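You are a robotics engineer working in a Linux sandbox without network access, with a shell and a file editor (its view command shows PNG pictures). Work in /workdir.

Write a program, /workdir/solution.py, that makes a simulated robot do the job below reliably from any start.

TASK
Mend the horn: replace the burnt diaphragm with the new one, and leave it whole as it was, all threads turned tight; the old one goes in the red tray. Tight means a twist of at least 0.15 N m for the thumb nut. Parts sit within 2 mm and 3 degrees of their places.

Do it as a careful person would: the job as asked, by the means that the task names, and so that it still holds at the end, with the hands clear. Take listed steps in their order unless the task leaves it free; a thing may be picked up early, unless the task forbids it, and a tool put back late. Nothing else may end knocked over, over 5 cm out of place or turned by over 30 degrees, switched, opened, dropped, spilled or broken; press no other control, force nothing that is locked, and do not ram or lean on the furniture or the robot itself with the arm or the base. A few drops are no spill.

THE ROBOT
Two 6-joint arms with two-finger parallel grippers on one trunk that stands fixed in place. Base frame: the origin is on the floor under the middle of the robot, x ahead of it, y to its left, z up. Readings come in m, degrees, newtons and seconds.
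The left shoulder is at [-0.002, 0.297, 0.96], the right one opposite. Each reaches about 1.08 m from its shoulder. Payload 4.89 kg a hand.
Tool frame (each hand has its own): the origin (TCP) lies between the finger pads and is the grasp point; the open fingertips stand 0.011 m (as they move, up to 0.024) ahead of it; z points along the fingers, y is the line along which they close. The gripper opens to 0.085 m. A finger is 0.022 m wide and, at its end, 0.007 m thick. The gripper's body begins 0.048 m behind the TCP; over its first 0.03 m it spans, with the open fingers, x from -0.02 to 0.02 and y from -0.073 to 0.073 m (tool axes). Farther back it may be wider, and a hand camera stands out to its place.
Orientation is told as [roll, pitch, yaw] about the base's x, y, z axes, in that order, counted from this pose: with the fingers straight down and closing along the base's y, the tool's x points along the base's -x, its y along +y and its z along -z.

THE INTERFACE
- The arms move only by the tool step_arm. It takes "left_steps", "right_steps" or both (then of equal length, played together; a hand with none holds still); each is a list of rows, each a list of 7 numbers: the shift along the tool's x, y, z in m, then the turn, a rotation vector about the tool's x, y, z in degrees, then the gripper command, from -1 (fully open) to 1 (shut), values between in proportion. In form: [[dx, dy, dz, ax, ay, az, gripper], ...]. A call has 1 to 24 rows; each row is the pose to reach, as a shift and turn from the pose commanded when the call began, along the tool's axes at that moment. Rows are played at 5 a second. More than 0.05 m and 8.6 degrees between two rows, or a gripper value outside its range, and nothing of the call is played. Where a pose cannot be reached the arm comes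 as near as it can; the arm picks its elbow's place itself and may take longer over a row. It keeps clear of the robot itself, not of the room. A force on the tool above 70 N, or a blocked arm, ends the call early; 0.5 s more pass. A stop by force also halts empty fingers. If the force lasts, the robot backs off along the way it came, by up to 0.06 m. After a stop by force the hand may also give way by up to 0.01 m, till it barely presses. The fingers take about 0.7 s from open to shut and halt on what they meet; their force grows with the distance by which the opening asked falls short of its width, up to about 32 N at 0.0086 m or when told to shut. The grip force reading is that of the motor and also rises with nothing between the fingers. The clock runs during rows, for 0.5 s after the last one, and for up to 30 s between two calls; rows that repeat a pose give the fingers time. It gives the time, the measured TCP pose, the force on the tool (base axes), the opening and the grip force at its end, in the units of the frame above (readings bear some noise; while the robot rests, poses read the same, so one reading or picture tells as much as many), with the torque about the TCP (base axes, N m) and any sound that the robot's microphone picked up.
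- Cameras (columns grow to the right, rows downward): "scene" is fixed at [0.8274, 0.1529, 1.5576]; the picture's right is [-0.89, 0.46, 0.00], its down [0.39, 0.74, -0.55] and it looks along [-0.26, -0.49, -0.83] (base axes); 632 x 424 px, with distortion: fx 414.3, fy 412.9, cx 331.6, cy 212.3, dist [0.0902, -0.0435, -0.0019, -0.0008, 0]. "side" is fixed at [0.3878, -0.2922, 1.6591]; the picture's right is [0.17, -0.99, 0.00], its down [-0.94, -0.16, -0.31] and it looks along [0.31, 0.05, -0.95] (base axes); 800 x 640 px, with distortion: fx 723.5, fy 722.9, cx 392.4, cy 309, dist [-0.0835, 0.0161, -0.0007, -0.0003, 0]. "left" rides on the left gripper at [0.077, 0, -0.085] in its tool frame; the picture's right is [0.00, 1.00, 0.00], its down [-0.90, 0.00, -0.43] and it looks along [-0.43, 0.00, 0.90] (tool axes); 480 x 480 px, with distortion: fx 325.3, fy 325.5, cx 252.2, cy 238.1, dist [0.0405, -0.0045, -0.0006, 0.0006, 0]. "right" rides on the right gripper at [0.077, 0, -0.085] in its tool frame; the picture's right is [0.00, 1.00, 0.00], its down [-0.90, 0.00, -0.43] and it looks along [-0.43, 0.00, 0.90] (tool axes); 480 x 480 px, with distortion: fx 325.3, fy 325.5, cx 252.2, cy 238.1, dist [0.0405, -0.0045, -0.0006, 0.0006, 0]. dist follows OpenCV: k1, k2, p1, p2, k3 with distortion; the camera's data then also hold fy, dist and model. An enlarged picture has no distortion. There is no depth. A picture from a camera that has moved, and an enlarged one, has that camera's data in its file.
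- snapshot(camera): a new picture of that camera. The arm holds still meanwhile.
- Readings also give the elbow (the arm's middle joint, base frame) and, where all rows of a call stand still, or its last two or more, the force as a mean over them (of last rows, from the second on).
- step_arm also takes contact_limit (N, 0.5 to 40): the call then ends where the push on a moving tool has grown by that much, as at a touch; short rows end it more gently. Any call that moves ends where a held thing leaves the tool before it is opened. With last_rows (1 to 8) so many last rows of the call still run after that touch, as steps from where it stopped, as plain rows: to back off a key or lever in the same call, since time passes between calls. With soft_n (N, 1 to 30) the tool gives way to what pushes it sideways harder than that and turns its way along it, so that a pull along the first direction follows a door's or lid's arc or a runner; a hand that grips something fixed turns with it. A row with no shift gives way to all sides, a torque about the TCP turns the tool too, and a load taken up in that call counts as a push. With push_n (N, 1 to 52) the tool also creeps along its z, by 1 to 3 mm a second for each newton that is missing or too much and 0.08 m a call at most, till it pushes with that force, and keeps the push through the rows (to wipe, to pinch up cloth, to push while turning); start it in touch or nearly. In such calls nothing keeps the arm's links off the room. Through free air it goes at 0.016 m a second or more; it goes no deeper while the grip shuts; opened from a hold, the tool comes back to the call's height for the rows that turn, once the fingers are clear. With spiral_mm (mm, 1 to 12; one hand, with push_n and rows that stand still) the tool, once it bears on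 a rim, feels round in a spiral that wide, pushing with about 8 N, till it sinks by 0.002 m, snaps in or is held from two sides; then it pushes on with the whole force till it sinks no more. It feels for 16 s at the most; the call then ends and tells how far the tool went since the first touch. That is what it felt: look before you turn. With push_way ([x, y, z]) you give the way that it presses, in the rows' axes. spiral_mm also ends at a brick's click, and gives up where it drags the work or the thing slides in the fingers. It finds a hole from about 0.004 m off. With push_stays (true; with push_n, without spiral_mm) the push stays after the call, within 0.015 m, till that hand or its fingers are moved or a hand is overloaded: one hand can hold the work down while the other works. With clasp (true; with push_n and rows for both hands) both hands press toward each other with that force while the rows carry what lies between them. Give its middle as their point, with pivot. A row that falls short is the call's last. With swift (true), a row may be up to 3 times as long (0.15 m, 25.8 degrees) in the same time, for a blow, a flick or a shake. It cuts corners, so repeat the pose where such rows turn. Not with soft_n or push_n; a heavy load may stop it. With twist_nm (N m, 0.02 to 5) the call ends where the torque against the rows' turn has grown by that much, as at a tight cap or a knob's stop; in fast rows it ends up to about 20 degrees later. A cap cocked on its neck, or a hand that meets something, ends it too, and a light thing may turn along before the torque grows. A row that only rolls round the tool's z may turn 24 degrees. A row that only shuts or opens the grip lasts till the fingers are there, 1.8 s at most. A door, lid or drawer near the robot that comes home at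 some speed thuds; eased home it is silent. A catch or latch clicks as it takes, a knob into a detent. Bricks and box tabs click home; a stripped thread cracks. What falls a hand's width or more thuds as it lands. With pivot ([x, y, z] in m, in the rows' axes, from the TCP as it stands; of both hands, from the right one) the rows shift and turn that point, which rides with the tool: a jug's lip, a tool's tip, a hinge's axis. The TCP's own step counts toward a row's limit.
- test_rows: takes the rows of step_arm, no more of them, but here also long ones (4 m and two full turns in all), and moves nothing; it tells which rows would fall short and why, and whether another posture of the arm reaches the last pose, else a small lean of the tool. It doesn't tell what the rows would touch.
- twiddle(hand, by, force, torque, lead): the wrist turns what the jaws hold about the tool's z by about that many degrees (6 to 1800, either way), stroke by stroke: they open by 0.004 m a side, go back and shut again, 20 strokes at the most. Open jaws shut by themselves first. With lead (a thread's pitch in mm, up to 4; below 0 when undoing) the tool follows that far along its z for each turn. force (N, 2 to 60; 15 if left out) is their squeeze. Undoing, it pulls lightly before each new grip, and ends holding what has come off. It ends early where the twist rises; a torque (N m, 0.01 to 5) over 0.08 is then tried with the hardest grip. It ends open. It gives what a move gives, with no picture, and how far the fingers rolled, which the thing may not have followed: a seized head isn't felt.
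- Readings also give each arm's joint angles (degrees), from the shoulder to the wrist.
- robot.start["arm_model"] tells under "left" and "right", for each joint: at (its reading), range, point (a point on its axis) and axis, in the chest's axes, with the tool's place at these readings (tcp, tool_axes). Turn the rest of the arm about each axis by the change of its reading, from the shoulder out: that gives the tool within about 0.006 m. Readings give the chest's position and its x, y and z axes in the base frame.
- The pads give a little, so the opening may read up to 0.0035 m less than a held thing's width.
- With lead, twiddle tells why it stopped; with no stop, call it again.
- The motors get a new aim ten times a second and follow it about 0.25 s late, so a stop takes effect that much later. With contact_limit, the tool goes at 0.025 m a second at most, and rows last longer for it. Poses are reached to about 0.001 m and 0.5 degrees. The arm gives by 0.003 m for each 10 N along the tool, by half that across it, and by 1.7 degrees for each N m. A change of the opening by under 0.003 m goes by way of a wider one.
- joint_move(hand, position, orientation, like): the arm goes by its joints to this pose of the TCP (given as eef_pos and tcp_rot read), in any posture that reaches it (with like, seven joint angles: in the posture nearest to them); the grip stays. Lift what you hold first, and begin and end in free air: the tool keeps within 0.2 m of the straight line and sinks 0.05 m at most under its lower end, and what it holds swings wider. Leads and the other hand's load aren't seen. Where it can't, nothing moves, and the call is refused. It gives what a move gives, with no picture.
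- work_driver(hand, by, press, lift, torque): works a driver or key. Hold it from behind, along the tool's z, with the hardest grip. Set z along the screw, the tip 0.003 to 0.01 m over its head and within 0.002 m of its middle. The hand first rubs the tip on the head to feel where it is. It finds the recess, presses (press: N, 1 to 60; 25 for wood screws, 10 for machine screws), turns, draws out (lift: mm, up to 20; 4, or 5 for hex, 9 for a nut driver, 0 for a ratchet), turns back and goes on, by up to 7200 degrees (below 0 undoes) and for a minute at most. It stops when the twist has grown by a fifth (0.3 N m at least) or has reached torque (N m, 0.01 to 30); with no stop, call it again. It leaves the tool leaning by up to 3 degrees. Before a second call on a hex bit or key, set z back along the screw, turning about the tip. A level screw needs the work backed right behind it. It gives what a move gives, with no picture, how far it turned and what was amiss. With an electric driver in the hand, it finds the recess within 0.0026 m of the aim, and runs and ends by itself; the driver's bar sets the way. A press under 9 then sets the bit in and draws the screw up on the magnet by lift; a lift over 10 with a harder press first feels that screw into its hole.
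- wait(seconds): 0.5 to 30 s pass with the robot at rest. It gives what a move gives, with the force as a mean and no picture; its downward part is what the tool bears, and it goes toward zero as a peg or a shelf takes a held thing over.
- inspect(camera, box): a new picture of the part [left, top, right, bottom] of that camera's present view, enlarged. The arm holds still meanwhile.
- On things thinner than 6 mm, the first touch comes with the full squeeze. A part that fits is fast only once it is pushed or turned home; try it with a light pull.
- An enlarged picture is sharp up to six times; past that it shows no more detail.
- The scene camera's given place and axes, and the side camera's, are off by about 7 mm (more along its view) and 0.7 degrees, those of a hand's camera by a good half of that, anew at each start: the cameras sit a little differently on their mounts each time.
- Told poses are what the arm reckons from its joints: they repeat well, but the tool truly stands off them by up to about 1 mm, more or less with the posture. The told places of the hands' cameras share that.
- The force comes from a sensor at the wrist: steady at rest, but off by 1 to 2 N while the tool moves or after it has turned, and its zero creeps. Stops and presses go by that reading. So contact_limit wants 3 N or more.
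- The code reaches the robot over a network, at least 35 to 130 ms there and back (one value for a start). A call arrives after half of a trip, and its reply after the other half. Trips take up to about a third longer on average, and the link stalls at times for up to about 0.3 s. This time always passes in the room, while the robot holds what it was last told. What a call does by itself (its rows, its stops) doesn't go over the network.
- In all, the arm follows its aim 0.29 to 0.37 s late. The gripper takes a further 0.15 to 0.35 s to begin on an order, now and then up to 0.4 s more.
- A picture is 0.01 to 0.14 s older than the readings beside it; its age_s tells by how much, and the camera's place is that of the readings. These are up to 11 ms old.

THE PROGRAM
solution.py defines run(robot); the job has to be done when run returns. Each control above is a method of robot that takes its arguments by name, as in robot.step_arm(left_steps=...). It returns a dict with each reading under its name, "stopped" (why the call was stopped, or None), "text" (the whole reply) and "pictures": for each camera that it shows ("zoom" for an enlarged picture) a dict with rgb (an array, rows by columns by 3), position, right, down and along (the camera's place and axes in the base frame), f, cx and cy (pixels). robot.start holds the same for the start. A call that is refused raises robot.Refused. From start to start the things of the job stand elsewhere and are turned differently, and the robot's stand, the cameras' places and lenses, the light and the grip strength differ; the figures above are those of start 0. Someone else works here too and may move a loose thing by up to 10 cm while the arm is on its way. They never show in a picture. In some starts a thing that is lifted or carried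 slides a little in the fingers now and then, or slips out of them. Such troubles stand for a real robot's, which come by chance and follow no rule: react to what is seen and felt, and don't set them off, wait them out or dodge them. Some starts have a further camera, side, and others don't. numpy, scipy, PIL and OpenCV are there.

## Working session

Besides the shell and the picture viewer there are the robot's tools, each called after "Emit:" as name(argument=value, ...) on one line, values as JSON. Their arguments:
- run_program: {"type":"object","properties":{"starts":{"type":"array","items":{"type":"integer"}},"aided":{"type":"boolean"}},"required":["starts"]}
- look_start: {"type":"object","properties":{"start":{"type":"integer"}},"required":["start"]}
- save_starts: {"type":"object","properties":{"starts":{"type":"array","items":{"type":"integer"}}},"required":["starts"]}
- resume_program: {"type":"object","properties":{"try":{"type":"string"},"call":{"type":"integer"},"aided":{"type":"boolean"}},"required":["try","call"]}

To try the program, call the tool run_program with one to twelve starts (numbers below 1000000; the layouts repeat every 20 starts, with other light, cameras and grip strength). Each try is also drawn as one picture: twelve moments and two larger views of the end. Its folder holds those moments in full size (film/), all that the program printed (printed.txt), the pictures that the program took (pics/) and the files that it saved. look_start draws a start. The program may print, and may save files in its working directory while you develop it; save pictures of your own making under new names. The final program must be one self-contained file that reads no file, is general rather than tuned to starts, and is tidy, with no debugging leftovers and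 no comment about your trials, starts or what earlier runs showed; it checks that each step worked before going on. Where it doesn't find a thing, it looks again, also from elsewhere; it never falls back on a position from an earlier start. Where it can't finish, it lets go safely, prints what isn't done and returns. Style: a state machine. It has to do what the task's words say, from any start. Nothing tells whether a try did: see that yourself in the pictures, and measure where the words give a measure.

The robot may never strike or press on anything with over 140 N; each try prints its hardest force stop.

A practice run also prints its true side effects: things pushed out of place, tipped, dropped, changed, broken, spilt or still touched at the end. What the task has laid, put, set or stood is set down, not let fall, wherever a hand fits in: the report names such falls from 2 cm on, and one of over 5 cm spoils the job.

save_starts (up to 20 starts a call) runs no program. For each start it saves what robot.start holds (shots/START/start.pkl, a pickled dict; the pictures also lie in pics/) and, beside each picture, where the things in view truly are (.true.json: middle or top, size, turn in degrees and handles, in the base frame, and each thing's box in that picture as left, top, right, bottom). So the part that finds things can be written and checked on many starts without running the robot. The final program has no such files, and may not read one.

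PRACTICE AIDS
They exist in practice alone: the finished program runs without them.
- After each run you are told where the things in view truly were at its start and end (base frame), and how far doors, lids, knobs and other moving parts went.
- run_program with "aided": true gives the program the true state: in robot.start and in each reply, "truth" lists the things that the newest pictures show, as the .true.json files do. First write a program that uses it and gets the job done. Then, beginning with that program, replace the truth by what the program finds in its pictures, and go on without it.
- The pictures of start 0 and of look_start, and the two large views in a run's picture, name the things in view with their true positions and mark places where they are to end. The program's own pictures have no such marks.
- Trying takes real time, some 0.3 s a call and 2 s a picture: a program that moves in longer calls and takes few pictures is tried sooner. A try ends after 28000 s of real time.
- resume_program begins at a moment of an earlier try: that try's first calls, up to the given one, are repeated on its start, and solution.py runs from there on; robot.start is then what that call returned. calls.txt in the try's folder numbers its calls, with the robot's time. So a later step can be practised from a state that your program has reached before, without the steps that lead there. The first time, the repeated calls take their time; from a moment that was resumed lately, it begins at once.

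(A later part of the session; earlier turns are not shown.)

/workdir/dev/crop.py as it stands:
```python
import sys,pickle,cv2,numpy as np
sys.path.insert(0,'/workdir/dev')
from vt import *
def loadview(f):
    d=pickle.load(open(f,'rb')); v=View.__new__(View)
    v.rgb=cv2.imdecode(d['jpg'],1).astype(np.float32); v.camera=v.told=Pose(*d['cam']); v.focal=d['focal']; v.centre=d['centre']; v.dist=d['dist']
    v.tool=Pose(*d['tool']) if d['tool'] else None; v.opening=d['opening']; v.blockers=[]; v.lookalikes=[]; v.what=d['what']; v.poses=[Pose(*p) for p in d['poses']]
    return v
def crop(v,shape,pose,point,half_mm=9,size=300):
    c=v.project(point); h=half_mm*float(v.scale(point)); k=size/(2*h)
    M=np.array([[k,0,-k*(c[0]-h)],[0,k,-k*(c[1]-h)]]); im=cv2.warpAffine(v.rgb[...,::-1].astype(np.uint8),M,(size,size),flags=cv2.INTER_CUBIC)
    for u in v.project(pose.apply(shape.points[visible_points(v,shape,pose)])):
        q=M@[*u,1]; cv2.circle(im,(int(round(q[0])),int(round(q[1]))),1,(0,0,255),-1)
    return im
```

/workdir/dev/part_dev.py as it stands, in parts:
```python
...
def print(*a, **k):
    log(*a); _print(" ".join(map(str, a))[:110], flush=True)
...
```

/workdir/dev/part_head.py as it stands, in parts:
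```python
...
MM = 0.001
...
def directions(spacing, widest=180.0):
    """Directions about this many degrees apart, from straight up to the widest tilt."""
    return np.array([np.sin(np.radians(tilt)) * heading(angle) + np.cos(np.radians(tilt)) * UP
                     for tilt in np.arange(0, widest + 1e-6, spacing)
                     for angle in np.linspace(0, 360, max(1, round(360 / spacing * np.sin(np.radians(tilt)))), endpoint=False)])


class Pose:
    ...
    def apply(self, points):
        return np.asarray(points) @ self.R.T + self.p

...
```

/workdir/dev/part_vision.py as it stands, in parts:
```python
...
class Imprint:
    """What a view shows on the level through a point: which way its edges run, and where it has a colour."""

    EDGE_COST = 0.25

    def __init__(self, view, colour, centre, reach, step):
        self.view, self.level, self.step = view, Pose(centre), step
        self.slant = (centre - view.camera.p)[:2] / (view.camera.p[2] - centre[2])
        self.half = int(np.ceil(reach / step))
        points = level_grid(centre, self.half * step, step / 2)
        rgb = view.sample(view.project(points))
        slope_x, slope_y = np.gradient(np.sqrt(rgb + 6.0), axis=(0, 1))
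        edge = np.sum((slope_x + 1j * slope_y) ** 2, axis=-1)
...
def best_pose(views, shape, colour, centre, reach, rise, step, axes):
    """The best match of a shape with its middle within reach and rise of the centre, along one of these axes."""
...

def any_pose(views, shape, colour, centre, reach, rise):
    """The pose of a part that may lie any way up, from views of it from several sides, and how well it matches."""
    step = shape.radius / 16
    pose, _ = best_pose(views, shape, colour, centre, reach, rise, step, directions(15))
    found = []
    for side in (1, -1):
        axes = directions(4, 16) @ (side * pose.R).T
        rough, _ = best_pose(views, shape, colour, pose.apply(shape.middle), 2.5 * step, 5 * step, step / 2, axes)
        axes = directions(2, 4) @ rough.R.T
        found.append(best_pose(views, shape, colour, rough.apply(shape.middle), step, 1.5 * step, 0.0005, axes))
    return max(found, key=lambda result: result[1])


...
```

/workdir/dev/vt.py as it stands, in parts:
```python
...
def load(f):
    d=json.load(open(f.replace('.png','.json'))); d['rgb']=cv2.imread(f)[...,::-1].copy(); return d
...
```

```bash
cd /workdir && for s in 22 27 29; do echo "#### $s"; grep -E "LOCATE|LOST|While|SLID|CHAOS|Not done|mended|grip |lay " runs/019_start$s/log.txt | cut -c1-230 | tail -42; done
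```

```text
#### 22
   CHAOS drop of thumb nut 2 at (695.7 198.3 897.5|0.0 0.0 y13.6)
While trying to set the second nut aside: CHAOS
   LOST thumb nut 2 at (706.7 172.2 900.4|-0.2 -0.2 y-10.5) 0.00 
   LOCATE thumb nut 2 at [697. 200. 740.] 0.03 -> middle [696.1 198.9 736.3] tilt 0 dir 0 match 1.28 #6 TRUE [([0.695, 0.199, 0.736], 0, 108.0), ([0.482, 0.392, 0.736], 0, 178.0)]
   CHAOS drop of back cover at (586.6 507.6 782.1|0.0 -0.0 y23.2)
While trying to set the cover aside: CHAOS
   LOST back cover at (586.5 507.6 782.5|0.1 0.0 y23.1) 0.00 
   LOCATE back cover at [587. 500. 740.] 0.03 -> middle [587.5 500.1 729.5] tilt 1 dir 97 match 2.41 #8 TRUE [([0.587, 0.5, 0.731], 0, -157.0)]
   CHAOS drop of burnt diaphragm at (702.8 288.5 887.0|0.1 -0.0 y56.3)
While trying to put the burnt diaphragm in the tray: CHAOS
   LOST burnt diaphragm at (759.7 261.5 891.6|-0.1 0.2 y33.1) 0.00 
   LOCATE burnt diaphragm at [718. 281. 740.] 0.03 -> middle [720.6 279.8 729.9] tilt 0 dir -174 match 1.73 #10 TRUE [([0.72, 0.28, 0.729], 0, -123.0)]
   grip burnt diaphragm (720.6 279.8 720.3|0.0 0.0 y0.0) cost 0.11 (720.6 279.8 748.7|0.0 0.0 y0.0) in hand (0.0 0.0 28.4|0.0 0.0 y0.0) 46.00 
   grip burnt diaphragm (720.6 279.8 720.2|0.0 0.0 y0.0) cost 0.06 (720.6 279.8 748.6|0.0 0.0 y-0.6) in hand (0.0 0.0 28.4|0.0 0.0 y-0.6) 46.00 
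   lay burnt diaphragm cost 0.00 (832.7 219.6 752.9|0.0 0.0 y-5.4) -> (832.5 219.5 724.3|0.0 0.0 y-4.8) 
   grip new diaphragm (883.4 355.4 720.3|0.0 0.0 y0.0) cost 107.07 (881.3 354.2 748.5|3.7 -6.5 y30.0) in hand (1.3 -0.0 28.4|0.0 7.5 y30.0) 46.00 
   grip new diaphragm (884.4 356.2 720.3|0.0 0.0 y-0.0) cost 106.47 (882.2 355.2 748.5|3.1 -6.8 y24.1) in hand (1.3 -0.0 28.4|0.0 7.5 y24.1) 46.00 
   CHAOS drop of new diaphragm at (882.2 355.2 880.3|3.1 -6.8 y24.1)
While trying to seat the new diaphragm: CHAOS
   LOST new diaphragm at (882.7 354.9 880.4|2.9 -6.7 y24.0) 0.00 
   LOCATE new diaphragm at [868. 370. 740.] 0.03 -> middle [869.4 370.4 729.9] tilt 0 dir 0 match 2.47 #16 TRUE [([0.868, 0.371, 0.729], 0, -53.0)]
   grip new diaphragm (869.4 370.4 720.3|0.0 0.0 y0.0) cost 106.96 (867.3 369.2 748.5|3.7 -6.5 y30.0) in hand (1.3 -0.0 28.4|0.0 7.5 y30.0) 46.00 
   grip new diaphragm (868.9 371.0 720.3|0.0 0.0 y-0.0) cost 106.84 (866.8 369.8 748.6|3.6 -6.6 y28.9) in hand (1.3 -0.0 28.4|0.0 7.5 y28.9) 46.00 
   lay new diaphragm cost 4.50 (772.1 359.3 748.5|0.7 -7.5 y5.4) -> (774.6 359.6 720.3|0.0 0.0 y-23.5) 
   grip new diaphragm (774.5 359.4 720.4|0.0 0.0 y-23.3) cost 0.69 (774.5 359.4 748.8|0.0 0.0 y-1.5) in hand (-0.0 0.0 28.4|0.0 0.0 y21.8) 46.00 
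   grip new diaphragm (774.3 359.4 720.3|0.0 0.0 y-23.3) cost 0.18 (774.3 359.4 748.7|0.0 0.0 y3.5) in hand (-0.0 -0.0 28.4|0.0 0.0 y26.9) 46.00 
While trying to seat the new diaphragm: stopped in row 11 (left hand): the held thing left the tool; the commanded pose is now the measured one
   LOST new diaphragm at (660.8 347.3 879.5|0.1 -0.0 y69.1) 0.00 
   LOCATE new diaphragm at [627. 324. 805.] 0.06 -> middle [626.5 322.  776.1] tilt 164 dir 180 match 0.00 #21 TRUE [([0.727, 0.364, 0.729], 180, -98.0)]
   LOCATE new diaphragm at [729. 363. 740.] 0.03 -> middle [727.9 363.4 734. ] tilt 0 dir 66 match 2.10 #22 TRUE [([0.727, 0.364, 0.729], 180, -98.0)]
   grip new diaphragm (727.9 363.3 724.5|-0.2 0.1 y66.0) cost 0.25 (728.0 363.4 753.0|-0.2 0.1 y6.0) in hand (0.0 0.0 28.4|0.0 0.0 y-60.0) 46.00 
   grip new diaphragm (727.9 363.3 724.5|-0.2 0.1 y66.0) cost 0.25 (728.0 363.4 753.0|-0.2 0.1 y6.0) in hand (0.0 0.0 28.4|0.0 0.0 y-60.0) 46.00 
   CHAOS drop of new diaphragm at (626.5 323.7 836.7|0.0 0.0 y87.0)
While trying to seat the new diaphragm: CHAOS
   LOST new diaphragm at (626.0 323.9 836.7|-0.1 -0.1 y86.9) 0.00 
   LOCATE new diaphragm at [627. 324. 805.] 0.06 -> middle [627.5 323.  785.1] tilt 178 dir 170 match 2.56 #25 TRUE [([0.627, 0.323, 0.787], 180, -16.0)]
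While trying to seat the new diaphragm: the hand cannot get at the new diaphragm
   LOCATE new diaphragm at [627. 324. 805.] 0.06 -> middle [627.3 323.  786.1] tilt 178 dir 170 match 2.56 #26 TRUE [([0.627, 0.323, 0.787], 180, -16.0)]
While trying to seat the new diaphragm: the hand cannot get at the new diaphragm
   LOCATE new diaphragm at [627. 324. 805.] 0.06 -> middle [627.3 323.  785.6] tilt 178 dir 170 match 2.57 #27 TRUE [([0.627, 0.323, 0.787], 180, -16.0)]
While trying to seat the new diaphragm: the hand cannot get at the new diaphragm
Not done: seat the new diaphragm; seat the cover; start the first nut; tighten the first nut; start the second nut; tighten the second nut; check the tray; look the horn over
#### 27
   grip thumb nut 2 (659.7 -219.1 792.9|0.0 0.0 y0.0) cost 3.81 (659.7 -219.1 836.4|0.0 0.0 y45.0) in hand (0.0 0.0 43.5|0.0 0.0 y45.0) 23.40 
   grip thumb nut 2 (660.1 -218.9 792.9|0.0 0.0 y0.0) cost 3.47 (660.1 -218.9 836.4|0.0 0.0 y41.7) in hand (0.0 -0.0 43.5|0.0 0.0 y41.7) 23.40 
While trying to set the second nut aside: the thumb nut 2 does not come free
   LOST None at (660.1 -218.7 836.4|0.1 -0.3 y41.4) 23.30 
   LOCATE thumb nut 2 at [ 662. -261.  804.] 0.06 -> middle [ 659.7 -219.1  808.9] tilt 0 dir 0 match 1.19 #12 TRUE [([0.66, -0.218, 0.809], 0, -32.0), ([0.507, -0.257, 0.736], 0, 171.0)]
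   grip thumb nut 2 (659.7 -219.1 792.9|0.0 0.0 y0.0) cost 6.69 (659.7 -219.1 836.4|0.0 0.0 y-60.0) in hand (0.0 0.0 43.5|0.0 0.0 y-60.0) 23.40 
   grip thumb nut 2 (660.0 -218.4 792.9|0.0 0.0 y0.0) cost 6.48 (660.0 -218.4 836.4|0.0 0.0 y71.8) in hand (0.0 0.0 43.5|0.0 0.0 y71.8) 23.40 
   lay thumb nut 2 cost 0.00 (529.8 -180.7 762.7|0.0 0.0 y13.0) -> (529.6 -180.8 719.2|0.0 0.0 y-58.8) 
   lay back cover cost 0.00 (526.3 -380.7 745.7|-0.0 -0.0 y-11.0) -> (525.6 -380.8 719.2|0.0 -0.0 y169.2) 
   CHAOS drop of burnt diaphragm at (697.4 -368.0 890.6|0.0 0.0 y31.6)
While trying to put the burnt diaphragm in the tray: CHAOS
   LOST burnt diaphragm at (711.4 -408.1 895.1|0.0 -0.3 y9.2) 0.00 
   LOCATE burnt diaphragm at [ 665. -369.  739.] 0.03 -> middle [ 663.  -358.7  727.8] tilt 174 dir 92 match 2.25 #20 TRUE [([0.664, -0.357, 0.73], 174, 137.0)]
   grip burnt diaphragm (663.1 -359.6 737.3|5.7 0.2 y91.9) cost 342.96 (664.8 -363.2 746.4|31.1 16.3 y-57.4) in hand (-2.0 0.0 9.8|-0.0 -30.0 y-150.0) 46.00 
   lay burnt diaphragm cost 253.54 (682.2 -447.3 754.5|0.9 -45.0 y1.1) -> (690.5 -447.1 749.0|1.5 -75.0 y151.1) 
   CHAOS drop of burnt diaphragm at (687.5 -447.4 881.7|0.8 -39.4 y-0.7)
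While trying to put the burnt diaphragm in the tray: CHAOS
   LOST burnt diaphragm at (681.8 -447.5 879.2|0.7 -44.9 y0.9) 0.00 
   LOCATE burnt diaphragm at [ 836. -426.  739.] 0.03 -> middle [ 837.4 -423.7  728.8] tilt 0 dir -66 match 2.69 #21 TRUE [([0.839, -0.422, 0.729], 0, 97.0)]
   grip burnt diaphragm (837.3 -423.6 719.2|0.0 0.0 y0.0) cost 114.50 (834.0 -427.0 747.0|10.6 -10.6 y45.0) in hand (2.6 0.0 28.1|0.0 15.0 y45.0) 46.00 
   grip burnt diaphragm (838.2 -423.1 719.0|-0.0 0.0 y0.0) cost 115.32 (835.3 -426.9 746.8|12.0 -9.0 y53.2) in hand (2.6 0.0 28.1|0.0 15.0 y53.2) 46.00 
   CHAOS drop of burnt diaphragm at (777.2 -441.7 890.2|5.5 -4.1 y16.7)
While trying to put the burnt diaphragm in the tray: CHAOS
   LOST burnt diaphragm at (748.5 -448.4 895.9|2.0 -1.6 y-1.9) 0.00 
   LOCATE burnt diaphragm at [ 793. -433.  739.] 0.03 -> middle [ 787.2 -435.   728.8] tilt 2 dir 66 match 2.77 #23 TRUE [([0.789, -0.433, 0.729], 0, 68.0)]
   grip burnt diaphragm (787.1 -435.3 719.2|0.0 0.0 y0.0) cost 107.14 (784.8 -436.0 747.5|1.9 -7.2 y15.0) in hand (1.3 0.0 28.4|0.0 7.5 y15.0) 46.00 
   grip burnt diaphragm (788.1 -434.1 719.0|0.0 0.0 y0.0) cost 108.24 (786.0 -435.1 747.3|3.3 -6.7 y26.1) in hand (1.3 0.0 28.4|-0.0 7.5 y26.1) 46.00 
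   CHAOS drop of burnt diaphragm at (766.9 -441.5 885.9|2.2 -4.5 y12.8)
While trying to put the burnt diaphragm in the tray: CHAOS
   LOST burnt diaphragm at (738.6 -451.0 895.8|0.6 -1.4 y-7.2) 0.00 
   LOCATE burnt diaphragm at [ 672. -327.  739.] 0.03 -> middle [ 674.3 -317.7  717.9] tilt 89 dir 92 match 0.57 #25 TRUE [([0.922, -0.329, 0.732], 180, 149.0)]
   LOCATE burnt diaphragm at [ 717. -293.  739.] 0.03 -> middle [ 682.3 -318.2  707. ] tilt 78 dir -73 match 0.50 #26 TRUE [([0.922, -0.329, 0.732], 180, 149.0)]
   LOCATE burnt diaphragm at [ 610. -143.  739.] 0.03 -> middle [ 606.6 -135.6  728.8] tilt 2 dir 60 match 0.64 #27 TRUE []
   LOCATE burnt diaphragm at [ 656. -324.  739.] 0.03 -> middle [ 657.5 -320.5  744.4] tilt 82 dir -88 match 0.49 #28 TRUE []
   LOCATE burnt diaphragm at [ 618. -223.  739.] 0.03 -> middle [ 613.1 -258.3  764.2] tilt 93 dir -177 match 0.38 #29 TRUE []
   LOCATE burnt diaphragm at [ 611. -302.  739.] 0.03 -> middle [ 645.6 -307.7  730.3] tilt 79 dir 55 match 0.25 #30 TRUE []
   LOCATE burnt diaphragm at [ 692. -318.  739.] 0.03 -> middle [ 673.  -318.2  718.5] tilt 89 dir 90 match 0.59 #31 TRUE [([0.922, -0.329, 0.732], 180, 149.0)]
   LOCATE burnt diaphragm at [675. 408. 739.] 0.03 -> middle [696.5 387.8 753.7] tilt 124 dir -83 match 1.10 #32 TRUE [([0.922, -0.329, 0.732], 180, 149.0)]
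While trying to put the burnt diaphragm in the tray: the hand cannot get at the burnt diaphragm
   LOCATE burnt diaphragm at [674. 404. 739.] 0.03 -> middle [694.1 385.7 756.3] tilt 124 dir -83 match 1.09 #33 TRUE [([0.922, -0.329, 0.732], 180, 149.0)]
While trying to put the burnt diaphragm in the tray: the hand cannot get at the burnt diaphragm
Not done: put the burnt diaphragm in the tray; seat the new diaphragm; seat the cover; start the first nut; tighten the first nut; start the second nut; tighten the second nut; check the tray; look the horn over
#### 29
   CHAOS drop of thumb nut 1 at (842.5 164.8 885.4|0.0 0.0 y103.5)
While trying to set the first nut aside: CHAOS
   LOST thumb nut 1 at (817.7 163.5 888.5|0.3 -0.1 y80.8) 0.00 
   LOCATE thumb nut 1 at [850. 171. 805.] 0.06 -> middle [843.7 164.6 820.3] tilt 2 dir 148 match 1.27 #3 TRUE [([0.809, 0.175, 0.803], 0, -4.0), ([0.844, 0.165, 0.821], 0, -23.0)]
   grip thumb nut 1 (844.1 164.4 804.3|-0.9 -1.5 y148.1) cost 2.24 (843.0 165.1 847.8|-0.9 -1.5 y-16.9) in hand (0.0 0.0 43.5|0.0 0.0 y-165.0) 23.40 
   grip thumb nut 1 (843.2 165.0 804.8|0.1 -0.2 y148.1) cost 0.25 (843.1 164.9 848.3|0.1 -0.2 y-9.6) in hand (0.0 0.0 43.5|0.0 0.0 y-157.7) 23.40 
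   CHAOS drop of thumb nut 1 at (811.8 162.5 884.6|0.1 -0.1 y-10.1)
While trying to set the first nut aside: CHAOS
   LOST thumb nut 1 at (717.8 154.8 899.6|-0.3 -0.0 y-11.4) 0.00 
   LOCATE thumb nut 1 at [784.  71. 740.] 0.03 -> middle [777.3  68.8 729.4] tilt 75 dir 28 match 1.31 #5 TRUE [([0.809, 0.175, 0.803], 0, -4.0), ([0.778, 0.069, 0.73], 75, 114.0)]
   lay thumb nut 2 cost 0.00 (697.9 158.7 763.1|-0.0 -0.0 y-11.6) -> (698.4 158.8 719.6|0.0 0.0 y151.0) 
   lay back cover cost 0.00 (710.4 270.5 746.4|0.0 0.0 y-1.9) -> (710.4 270.9 719.6|0.0 -0.0 y-1.9) 
   CHAOS drop of burnt diaphragm at (852.8 103.1 1011.5|0.0 0.0 y-14.6)
While trying to put the burnt diaphragm in the tray: CHAOS
   LOST burnt diaphragm at (845.0 106.4 1039.4|-0.1 0.0 y-14.6) 0.00 
   LOCATE burnt diaphragm at [805. 136. 740.] 0.03 -> middle [835.9 125.7 764.9] tilt 91 dir -107 match 0.18 #13 TRUE [([0.929, -0.037, 0.73], 180, -166.0)]
   LOCATE burnt diaphragm at [936. -36. 740.] 0.03 -> middle [928.8 -37.4 728.7] tilt 180 dir 0 match 1.69 #14 TRUE [([0.929, -0.037, 0.73], 180, -166.0)]
   grip burnt diaphragm (928.8 -37.3 738.2|0.0 0.0 y60.4) cost 241.54 (921.0 -35.3 746.2|-11.6 -43.5 y-15.0) in hand (-0.1 0.0 11.4|0.0 45.0 y-75.4) 46.00 
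While trying to put the burnt diaphragm in the tray: the red tray was not found
While trying to put the burnt diaphragm in the tray: the red tray was not found
While trying to put the burnt diaphragm in the tray: the red tray was not found
While trying to put the burnt diaphragm in the tray: stopped in row 8 (left hand): the held thing left the tool; the commanded pose is now the measured one
   LOST burnt diaphragm at (772.9 -13.8 1040.8|0.2 -0.1 y-22.4) 0.00 
   LOCATE burnt diaphragm at [879. 121. 740.] 0.03 -> middle [861.6 118.4 736.9] tilt 90 dir -106 match 0.16 #15 TRUE [([0.401, -1.585, 0.023], 90, -137.0)]
   LOCATE burnt diaphragm at [815. 129. 740.] 0.03 -> middle [849.5 121.8 740.1] tilt 91 dir -105 match 0.25 #16 TRUE [([0.401, -1.585, 0.023], 90, -137.0)]
   LOCATE burnt diaphragm at [844. 234. 740.] 0.03 -> middle [856.2 218.8 758.7] tilt 89 dir 84 match 0.40 #17 TRUE [([0.401, -1.585, 0.023], 90, -137.0)]
   LOCATE burnt diaphragm at [791. 192. 740.] 0.03 -> middle [818.8 204.  755.3] tilt 94 dir 138 match 0.33 #18 TRUE [([0.401, -1.585, 0.023], 90, -137.0)]
   LOCATE burnt diaphragm at [817. -86. 740.] 0.03 -> middle [ 787.1 -121.1  722.5] tilt 51 dir 103 match 1.37 #19 TRUE [([0.401, -1.585, 0.023], 90, -137.0)]
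   grip burnt diaphragm (788.8 -128.3 716.5|-49.8 -11.9 y103.4) cost 172.18 (785.5 -114.3 742.6|1.3 0.3 y-76.6) in hand (-14.9 -0.0 25.7|0.0 -52.5 y180.0) 46.00 
While trying to put the burnt diaphragm in the tray: the fingers missed the burnt diaphragm
Not done: put the burnt diaphragm in the tray; seat the new diaphragm; seat the cover; start the first nut; tighten the first nut; start the second nut; tighten the second nut; check the tray; look the horn over
```

```bash
cd /workdir && cat dev/t7.py dev/t10.py dev/t6.py dev/vt.py
```

```text
import pickle, time, json, glob, sys
src = "".join(open(f"/workdir/dev/part_{n}.py").read() for n in ("head","vision","arm","bench","job"))
exec(src)
def note(*a, **k): pass
class R:
    class Refused(Exception): pass
    start = pickle.load(open("/workdir/shots/0/start.pkl","rb"))
job = Job(R())
job.arm = job.arms[1]
job.horn = Pose([0.688,-0.218,0.72], turn_z(-73))
job.map = BenchMap(job.horn.p)
for cam in ("scene","side"):
    job.map.update(View(R.start["pictures"][cam]))
job.tray = Pose([0.658,-0.492,0.72], turn_z(-64))
job.new.pose = Pose([0.744,-0.06,0.72])
def fmt(a):
    R = a.R if a.R[2, 2] > 0 else a.R @ FINGERS_DOWN
    s = swing_to(R[:, 2])
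    return "(%.1f %.1f %.1f|%.1f %.1f y%.1f)" % (*(a.p / MM), s[0], s[1], Pose(a.p, R).yaw)
def T(name, f):
    t = time.process_time(); r = f(); print(name, "%.2fs" % (time.process_time()-t)); return r
around = T("obst", lambda: job.obstacles(job.new))
print(around.tree.n)
g = T("grip new", lambda: job.easiest(job.new.grips(job.new.pose), around)); print(g.cost, fmt(g.hand), g.width)
spots = T("spots", lambda: job.free_spots(job.nuts[0], 8)); print(np.round(spots,3))
def chain(part, pose):
    job.mounted.discard(part)
    part.pose = pose
    for k in range(5):
        job.held = None
        g = T(" grip", lambda: job.easiest(part.grips(part.pose), job.obstacles(part)))
        if g is None: print("  NO GRIP"); return
        part.in_hand = g.hand.inverse() @ part.pose; job.held = part; job.grip_width = g.width
        print("  grip cost %.0f" % g.cost, fmt(g.hand), "lean %.0f" % (180-g.hand.tilt), "w", g.width, "straight", job.holds_straight(5))
        if job.holds_straight(5): break
        p = T(" place", lambda: job.placing(part, job.free_spots(part, 8)))
        if p is None: print("  NO PLACING"); break
        part.pose = p.hand @ part.in_hand
        print("  place cost %.0f" % p.cost, fmt(p.hand), "lean %.0f" % (180-p.hand.tilt), "tilt %.0f" % part.pose.tilt, np.round(part.pose.p,3))
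    job.held = None
nut = job.nuts[0]
for name, pose in [("stand", Pose([0.55,-0.3,0.72])), ("lying", Pose([0.55,-0.3,0.732], axes_along(heading(40)))), ("lying far", Pose([0.85,-0.1,0.732], axes_along(heading(-100)))), ("upside", Pose([0.55,-0.3,0.752], axes_along(-UP))),
                   ("lying at horn", Pose([0.60,-0.218,0.732], axes_along(heading(90))))]:
    print(name); chain(nut, pose)
job.new.pose=None
for name, pose in [("dia upside", Pose([0.55,-0.3,0.739], axes_along(-UP))), ("dia edge", Pose([0.55,-0.3,0.743], axes_along(heading(10))))]:
    print(name); chain(job.new, pose)
job.new.pose=None; nut.pose=None
for name, pose in [("cover", Pose([0.52,-0.3,0.72])), ("cover upside", Pose([0.52,-0.3,0.7404], axes_along(-UP)))]:
    print(name); chain(job.cover, pose)
# any_pose regression against truth
import sys; sys.path.insert(0,'dev')
from t8 import *
from multiprocessing import Pool
cv2.setNumThreads(1)
K={"thumb":(NUT_ALL_ROUND,polished_brass),"back":(COVER_ALL_ROUND,blue),"burnt":(DIAPHRAGM_ALL_ROUND,burnt),"new":(DIAPHRAGM_ALL_ROUND,steel)}
costs=[float(a) for a in sys.argv[2:]] or [Imprint.EDGE_COST]
def one(f):
    d=pickle.load(open(f,"rb")); views=[loadview(v)[0] for v in d["views"]]; shape,col=K[d["part"].split()[0]]
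    tr=min(d.get("truth") or [([9,9,9],0,0)],key=lambda t:gap(t[0],d["centre"]))
    if d["part"].startswith("thumb") and len(d.get("truth") or [])>1 and d["reach"]>0.05:
        tr=min(d["truth"],key=lambda t:np.linalg.norm(np.array(t[0])-Pose(*d["pose"]).apply(shape.middle)))
    there=gap(tr[0],d["centre"])<d["reach"]*1.42
    out=[]
    for c in costs:
        Imprint.EDGE_COST=c; t=time.process_time()
        pose,m=any_pose(views,shape,col,d["centre"],d["reach"],0.024)
        e=(pose.apply(shape.middle)-tr[0])/MM
        out.append("%5.2f xy%4.1f z%5.1f t%4.0f"%(m,min(99,np.hypot(*e[:2])),e[2],pose.tilt-tr[1]) if there else "%5.2f"%m+" "*19)
    return (d["part"].split()[0],not there,"%s %s t%3d | "%(f[5:-4].replace("start","").replace("/loc",""), "T" if there else "-",tr[1])+" | ".join(out)+" %.1fs"%(time.process_time()-t))
with Pool(8) as p:
    for r in sorted(p.map(one,sorted(glob.glob(sys.argv[1])))): print(r[0][:4],r[2])
# calibration regression on saved zooms
import sys,re; sys.path.insert(0,'/workdir/dev')
from crop import *
for d in sorted(glob.glob('/workdir/runs/01[45]_start*')):
    L=open(d+('/log.txt' if '015' in d else '/printed.txt')).read()
    l=[x for x in L.split('\n') if 'mount' in x][0]
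    m=re.search(r'\(([-\d.]+) ([-\d.]+) ([-\d.]+)\|.*y([-\d.]+)\)',l); x,y,z,yaw=map(float,m.groups())
    views=[View(load(f)) for f in sorted(glob.glob(d+'/pics/*zoom.png'))[:5]]
    mount,pose,share=calibrate(views,Pose([x*MM+0.004,y*MM-0.003,0.72],turn_z(yaw+2)))
    print(d[14:],l.strip()[6:100],'|',mount.round(2),(pose.p/MM).round(1),round(share,2))
import json, glob, pickle, time
for _p in ('head','vision'): exec(open(f'/workdir/dev/part_{_p}.py').read())
def load(f):
    d=json.load(open(f.replace('.png','.json'))); d['rgb']=cv2.imread(f)[...,::-1].copy(); return d
def overlay(view,*pairs):
    im=view.rgb[...,::-1].astype(np.uint8).copy()
    for shape,pose in pairs:
        w=visible_points(view,shape,pose)
        for u in view.project(pose.apply(shape.points[w])): cv2.circle(im,(int(round(u[0])),int(round(u[1]))),1,(0,0,255),-1)
    return im
```

```bash
cd /workdir && ls runs/018_start4 | grep -vE "^(ov_|view_|state_|map_|loc_)" ; cat runs/018_start4/printed.txt; grep -E "LOCATE|LOST|While|SLID" runs/018_start4/log.txt runs/018_start8/log.txt runs/018_start6/log.txt | cut -c1-250; cat dev/t8.py
```

```text
calls.txt
film
film.png
log.txt
pics
printed.txt
solution.py
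While trying to start the first nut: stopped in row 23 (left hand): the held thing left the tool; the commande
The horn is mended.
runs/018_start4/log.txt:While trying to start the first nut: stopped in row 23 (left hand): the held thing left the tool; the commanded pose is now the measured one
runs/018_start4/log.txt:   LOST thumb nut 1 at (559.4 386.3 877.1|0.0 0.1 y169.0) 0.00 
runs/018_start4/log.txt:   LOCATE thumb nut 1 at [518. 393. 804.] 0.06 -> middle [559.  370.6 802.9] tilt 2 dir 120 match 1.27 #24
runs/018_start8/log.txt:While trying to seat the new diaphragm: stopped in row 8 (right hand): the held thing left the tool; the commanded pose is now the measured one
runs/018_start8/log.txt:   LOST new diaphragm at (732.6 -243.8 878.6|0.0 0.0 y-32.7) 0.00 
runs/018_start8/log.txt:   LOCATE new diaphragm at [ 744. -227.  739.] 0.03 -> middle [ 743.1 -226.9  729.1] tilt 0 dir 0 match 2.67 #16
runs/018_start8/log.txt:   SLID (-0.6 -0.4 45.9|-0.0 0.1 y-78.8) 1.00 #33
runs/018_start6/log.txt:   SLID (0.5 -0.2 29.5|0.0 0.1 y-178.2) 0.79 #22
runs/018_start6/log.txt:   SLID (1.3 0.3 29.5|-0.4 5.1 y-177.5) 0.82 #24
runs/018_start6/log.txt:   SLID (-0.3 -0.3 29.3|0.1 -5.6 y-177.4) 0.69 #26
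runs/018_start6/log.txt:While trying to seat the cover: the back cover does not go into its seat
runs/018_start6/log.txt:   SLID (-0.5 0.2 31.6|0.0 0.1 y-166.6) 0.93 #31
runs/018_start6/log.txt:   SLID (-0.1 -0.1 46.3|-0.0 -0.2 y-55.5) 1.00 #41
# regression of hold / measure fits on stored views
import pickle, time, glob, sys, re
src = "".join(open(f"/workdir/dev/part_{n}.py").read() for n in ("head","vision","arm","bench"))
exec(src)
def loadview(path):
    d = pickle.load(open(path,"rb")) if isinstance(path,str) else path
    v = View.__new__(View); v.rgb = cv2.imdecode(d["jpg"], 1).astype(np.float32)
    v.camera = v.told = Pose(*d["cam"]); v.focal, v.centre, v.dist = d["focal"], d["centre"], d["dist"]
    v.tool = d["tool"] and Pose(*d["tool"]); v.opening = d["opening"]
    v.blockers, v.lookalikes = ([(Pose(p, R), [Solid(*s) for s in ss]) for p, R, ss in d.get(k, [])] for k in ("blockers", "lookalikes"))
    return v, d
def fmt(a):
    R = a.R if a.R[2, 2] > 0 else a.R @ FINGERS_DOWN
    s = swing_to(R[:, 2])
    return "(%.1f %.1f %.1f|%.1f %.1f y%.1f)" % (*(a.p / MM), s[0], s[1], Pose(a.p, R).yaw)
cover = Part("c", COVER_KIND, blue, (36,60))
if __name__ == "__main__":
  tiles=[]
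  for f in sorted(glob.glob("runs/01[78]_*/view_*.pkl")):
    v, d = loadview(f)
    if not d["what"].strip().startswith("hold back cover"): continue
    tool = v.tool; exp = Pose(*d["poses"][0])
    t=time.process_time()
    a, sa = cover.lay_over(v, exp, {0: (3, 0.4), 1: (1.2, 0.4)}, [1, 1, 0.2, 0, 0], tool.R)
    b, sb = cover.lay_over(v, exp, {0: (10, 0.6), 2: (8, 2), 4: (20, 4)}, [3, 1, 3, 0.3, 5], tool.R)
    print(f[5:], "old", fmt(tool.inverse()@exp), "tight", fmt(tool.inverse()@a), "%.2f"%sa, "free", fmt(tool.inverse()@b), "%.2f"%sb, "%.1fs"%(time.process_time()-t))
    pose = b if sa<0.6 or sa<sb-0.08 else a
    im = v.rgb[..., ::-1].astype(np.uint8).copy()
    w = visible_points(v, COVER_HOLES+Shape(COVER_BODY.rims[-1:],COVER_BODY.solids), pose); w=w[w<len(COVER_HOLES.points)]
    px = v.project(pose.apply(COVER_HOLES.points[w])); c = px[px[:,1]<px[:,1].min()+60].mean(0).astype(int)
    big = cv2.resize(im[max(c[1]-40,0):c[1]+40, c[0]-40:c[0]+40], (240,240)); big=np.clip(big.astype(float)*1.8,0,255).astype(np.uint8)
    for u in px: cv2.circle(big, tuple(((u-c+40+0.5)*3).astype(int)), 1, (0,0,255), -1)
    tiles.append(big)
  tiles += [np.zeros_like(tiles[0])]*(-len(tiles)%6)
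  cv2.imwrite("pics/m.png", np.vstack([np.hstack(tiles[i:i+6]) for i in range(0,len(tiles),6)]))
```

```bash
cd /workdir && python3 - <<'E'
import json,glob,numpy as np,pickle
for s in range(20):
    f=glob.glob(f'shots/{s}/**/*scene*.true.json',recursive=True)[0]
    d=json.load(open(f)); th=d['things'] if isinstance(d,dict) else d
    st=pickle.load(open(f'shots/{s}/start.pkl','rb'))
    bases={k:np.array(st['chest position'])+st['arm_model'][k]['point'][0] for k in ('left','right')}
    P={}
    for t in th: P.setdefault(t['name'],t.get('centre') or t.get('top'))
    if s==0: print(list(P))
    h=[v for k,v in P.items() if 'horn' in k or 'base' in k or 'body' in k]
    h=h[0] if h else None
    if h is None: print(s,P); continue
    side=min(bases,key=lambda k:np.hypot(*(np.array(h)-bases[k])[:2])); b=bases[side]
    print(s,side,' '.join('%s(%.2f %.2f d%.2f)'%(k[:9],v[0],v[1],np.hypot(v[0]-b[0],v[1]-b[1])) for k,v in P.items() if any(w in k for w in('horn','new','tray'))))
E
```

```text
['horn driver', 'new diaphragm', 'back cover', 'thumb nut', 'tray', 'electric cross screwdriver', 'way bar (green end pushed in: it drives in; red: o', 'electric cross screwdriver shaft', 'cross screwdriver', 'red tray', 'tool block', 'woofer screw', 'dome tweeter']
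0 right horn driv(0.69 -0.22 d0.66) new diaph(0.74 -0.06 d0.77) tray(0.66 -0.49 d0.60) red tray(0.66 -0.49 d0.60)
1 right horn driv(0.82 -0.28 d0.77) new diaph(0.69 -0.03 d0.74) tray(0.85 -0.48 d0.80)
2 left horn driv(0.63 0.32 d0.57) new diaph(0.88 0.36 d0.83) tray(0.83 0.22 d0.80)
3 right horn driv(0.72 -0.13 d0.72) new diaph(0.81 0.02 d0.87) tray(0.70 -0.43 d0.64) red tray(0.70 -0.43 d0.64)
4 left horn driv(0.52 0.39 d0.46) new diaph(0.57 0.63 d0.55) tray(0.69 0.20 d0.67) red tray(0.69 0.20 d0.67)
5 right horn driv(0.64 -0.19 d0.62) new diaph(0.86 -0.06 d0.88) tray(0.80 -0.44 d0.74) red tray(0.80 -0.44 d0.74)
6 right horn driv(0.66 -0.30 d0.62) new diaph(0.69 -0.07 d0.72) tray(0.75 -0.47 d0.69) red tray(0.75 -0.47 d0.69)
7 right horn driv(0.66 -0.26 d0.62) new diaph(0.61 -0.13 d0.62) tray(0.70 -0.44 d0.64) red tray(0.70 -0.44 d0.64)
8 right horn driv(0.68 -0.31 d0.63) new diaph(0.79 -0.15 d0.77) tray(0.70 -0.54 d0.65) red tray(0.70 -0.54 d0.65)
9 left horn driv(0.85 0.17 d0.83) new diaph(0.77 0.37 d0.71) tray(0.99 0.04 d1.01)
10 right horn driv(0.59 -0.29 d0.55) new diaph(0.73 -0.36 d0.68) tray(0.70 -0.49 d0.65) red tray(0.70 -0.49 d0.65)
11 right horn driv(0.77 -0.22 d0.74) new diaph(0.73 -0.03 d0.78) tray(0.69 -0.42 d0.63) red tray(0.69 -0.42 d0.63)
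12 right horn driv(0.77 -0.27 d0.73) new diaph(0.81 0.07 d0.90) tray(0.71 -0.50 d0.66) red tray(0.71 -0.50 d0.66)
13 right horn driv(0.77 -0.31 d0.72) new diaph(0.83 -0.16 d0.81) tray(0.86 -0.50 d0.80)
14 right horn driv(0.76 -0.16 d0.75) new diaph(0.89 0.07 d0.97) tray(0.72 -0.38 d0.66) red tray(0.72 -0.38 d0.66)
15 right horn driv(0.56 -0.29 d0.52) new diaph(0.74 -0.15 d0.73) tray(0.64 -0.50 d0.58) red tray(0.64 -0.50 d0.58)
16 right horn driv(0.74 -0.22 d0.71) new diaph(0.69 -0.01 d0.76) tray(0.67 -0.50 d0.62) red tray(0.67 -0.50 d0.62)
17 right horn driv(0.80 -0.23 d0.76) new diaph(0.82 -0.04 d0.85) tray(0.85 -0.50 d0.79)
18 right horn driv(0.78 -0.20 d0.75) new diaph(0.69 -0.01 d0.75) tray(0.93 -0.42 d0.87)
19 right horn driv(0.77 -0.25 d0.73) new diaph(0.65 -0.08 d0.68) tray(0.63 -0.48 d0.58) red tray(0.63 -0.48 d0.58)
```

```bash
cd /workdir && python3 - <<'E'
import re
def sub(f, a, b):
    s=open(f).read(); assert s.count(a)==1,(f,a,s.count(a)); open(f,'w').write(s.replace(a,b))
V='dev/part_vision.py'
sub(V,"    EDGE_COST = 0.25\n","    EDGE_COST = 0.15\n")
sub(V,'''def any_pose(views, shape, colour, centre, reach, rise):
    """The pose of a part that may lie any way up, from views of it from several sides, and how well it matches."""
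    step = shape.radius / 16
    pose, _ = best_pose(views, shape, colour, centre, reach, rise, step, directions(15))
''','''def any_pose(views, shape, colour, centre, reach, floor):
    """The pose of a part that may lie any way up over a floor, from views of it from several sides, and how well it matches."""
    step = shape.radius / 16
    pose, _ = best_pose(views, shape, colour, centre, reach, 0.024, step, directions(15))
''')
sub(V,'''        found.append(best_pose(views, shape, colour, rough.apply(shape.middle), step, 1.5 * step, 0.0005, axes))
''','''        fine, match = best_pose(views, shape, colour, rough.apply(shape.middle), step, 1.5 * step, 0.0005, axes)
        sunk = floor - fine.apply(shape.points)[:, 2].min()
        found.append((fine, match - 0.08 * max(0.0, sunk / MM - 3)))
''')
sub('dev/t10.py','d["reach"],0.024)','d["reach"],d.get("bench",0.72))')
sub('dev/t10.py','Pool(8)','Pool(2)')
E
time python3 dev/t10.py "runs/01[89]*/loc_*.pkl" 0.15
```

```text
back 019_20_010 T t  0 |  1.82 xy 0.4 z -1.7 t   0 6.4s
back 019_20_012 T t  0 |  1.87 xy 0.0 z -1.4 t   0 6.2s
back 019_21_023 T t  6 |  2.12 xy 1.6 z -1.6 t   0 6.8s
back 019_21_025 T t  6 |  2.11 xy 1.5 z -0.6 t   0 7.0s
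back 019_22_008 T t  0 |  2.06 xy 0.5 z -1.5 t   1 5.6s
back 019_23_008 T t  0 |  2.23 xy 0.8 z  0.5 t   0 6.1s
back 019_23_018 T t  0 |  2.10 xy 0.6 z -1.8 t   1 6.4s
back 019_24_014 T t  0 |  2.23 xy 0.8 z -0.3 t   0 6.0s
back 019_25_019 T t  0 |  2.13 xy 1.4 z -2.0 t   1 5.7s
back 019_34_010 T t  0 |  2.02 xy 0.5 z -2.6 t   0 7.0s
back 019_21_022 - t  6 |  0.49                    6.1s
burn 019_20_014 T t  0 |  1.72 xy 0.6 z -0.0 t   0 4.1s
burn 019_20_016 T t  0 |  1.79 xy 0.9 z  0.4 t   0 3.8s
burn 019_22_010 T t  0 |  1.38 xy 0.6 z  0.9 t   0 3.8s
burn 019_27_020 T t174 |  1.99 xy 1.9 z -2.2 t  -1 4.1s
burn 019_27_021 T t  0 |  2.34 xy 2.3 z -0.2 t   0 3.9s
burn 019_27_023 T t  0 |  2.42 xy 2.7 z -0.2 t   2 4.2s
burn 019_29_014 T t180 |  1.44 xy 0.4 z -1.3 t   0 3.7s
burn 019_27_025 - t180 | -1.42                    3.8s
burn 019_27_026 - t180 | -2.23                    3.9s
burn 019_27_027 - t  0 |  0.30                    4.8s
burn 019_27_028 - t  0 |  0.24                    4.8s
burn 019_27_029 - t  0 |  0.10                    4.7s
burn 019_27_030 - t  0 | -1.37                    4.3s
burn 019_27_031 - t180 | -1.33                    3.6s
burn 019_27_032 - t180 |  0.85                    4.0s
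burn 019_27_033 - t180 |  0.87                    3.7s
burn 019_29_013 - t180 | -0.11                    3.7s
burn 019_29_015 - t 90 | -2.49                    4.8s
burn 019_29_016 - t 90 | -0.01                    4.2s
burn 019_29_017 - t 90 |  0.13                    4.3s
burn 019_29_018 - t 90 |  0.05                    4.1s
burn 019_29_019 - t 90 |  0.88                    3.9s
new 019_22_016 T t  0 |  2.12 xy 1.5 z  0.9 t   0 3.8s
new 019_22_022 T t180 |  1.80 xy 1.1 z  0.9 t  -4 3.8s
new 019_22_025 T t180 |  2.33 xy 0.5 z -1.9 t  -2 4.6s
new 019_22_026 T t180 |  2.32 xy 0.3 z -0.9 t  -2 4.9s
new 019_22_027 T t180 |  2.34 xy 0.3 z -1.4 t  -2 5.0s
new 018_18_016 - t  0 |  2.26                    3.9s
new 018_8_016 - t  0 |  2.32                    4.2s
new 019_22_021 - t180 | -0.22                    4.9s
thum 019_20_003 T t 75 |  0.96 xy 0.1 z -1.1 t   5 5.3s
thum 019_20_004 T t 75 |  1.04 xy 0.2 z -0.9 t   5 5.5s
thum 019_20_030 T t 90 |  0.90 xy 2.0 z  0.4 t  -1 5.5s
thum 019_21_003 T t  0 |  0.90 xy 1.5 z -0.6 t   0 7.4s
thum 019_21_036 T t  0 | -0.15 xy 3.2 z -2.5 t   4 7.1s
thum 019_21_037 T t 75 |  0.97 xy 1.6 z -0.7 t  -2 5.8s
thum 019_21_038 T t 75 |  0.94 xy 1.6 z -0.4 t  -2 6.0s
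thum 019_21_039 T t 75 |  0.96 xy 0.5 z -1.7 t  -4 5.6s
thum 019_21_040 T t 75 |  0.99 xy 1.8 z -0.7 t   5 5.2s
thum 019_21_041 T t 90 |  0.97 xy 2.3 z -0.4 t   0 5.8s
thum 019_21_043 T t  0 |  0.98 xy 1.1 z  0.8 t   0 5.5s
thum 019_22_006 T t  0 |  1.08 xy 1.1 z  0.3 t   0 5.1s
thum 019_23_003 T t  0 |  1.18 xy 0.9 z  0.3 t   0 5.4s
thum 019_23_025 T t 90 |  1.15 xy 1.2 z -0.7 t   3 5.8s
thum 019_23_028 T t  0 |  1.17 xy 0.3 z  0.3 t   0 5.7s
thum 019_24_003 T t  0 |  1.02 xy 1.3 z -0.1 t   0 7.2s
thum 019_24_005 T t  0 |  1.02 xy 0.8 z -0.1 t   0 7.7s
thum 019_24_028 T t  0 |  0.99 xy 1.3 z -0.1 t   3 7.1s
thum 019_24_030 T t  0 |  1.01 xy 0.8 z  0.9 t   1 6.9s
thum 019_25_006 T t  0 |  1.16 xy 1.6 z -1.2 t   2 5.7s
thum 019_27_006 T t  0 |  0.96 xy 1.4 z -0.1 t   0 6.8s
thum 019_27_008 T t  0 |  1.01 xy 1.7 z -0.1 t   0 6.8s
thum 019_27_010 T t  0 |  0.98 xy 1.2 z -0.1 t   0 6.8s
thum 019_27_012 T t  0 |  0.98 xy 1.2 z -0.1 t   0 7.6s
thum 019_29_003 T t  0 |  1.06 xy 0.5 z -0.7 t   2 6.9s
thum 019_29_005 T t 75 |  1.12 xy 0.7 z -0.6 t   0 5.3s
thum 019_34_034 T t  0 |  1.12 xy 1.5 z -0.3 t   2 6.2s
thum 018_4_024 - t  0 |  1.06                    7.1s
thum 019_23_024 - t  0 | -0.54                    7.1s
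real	3m12.676s
user	6m13.246s
sys	0m5.491s
```

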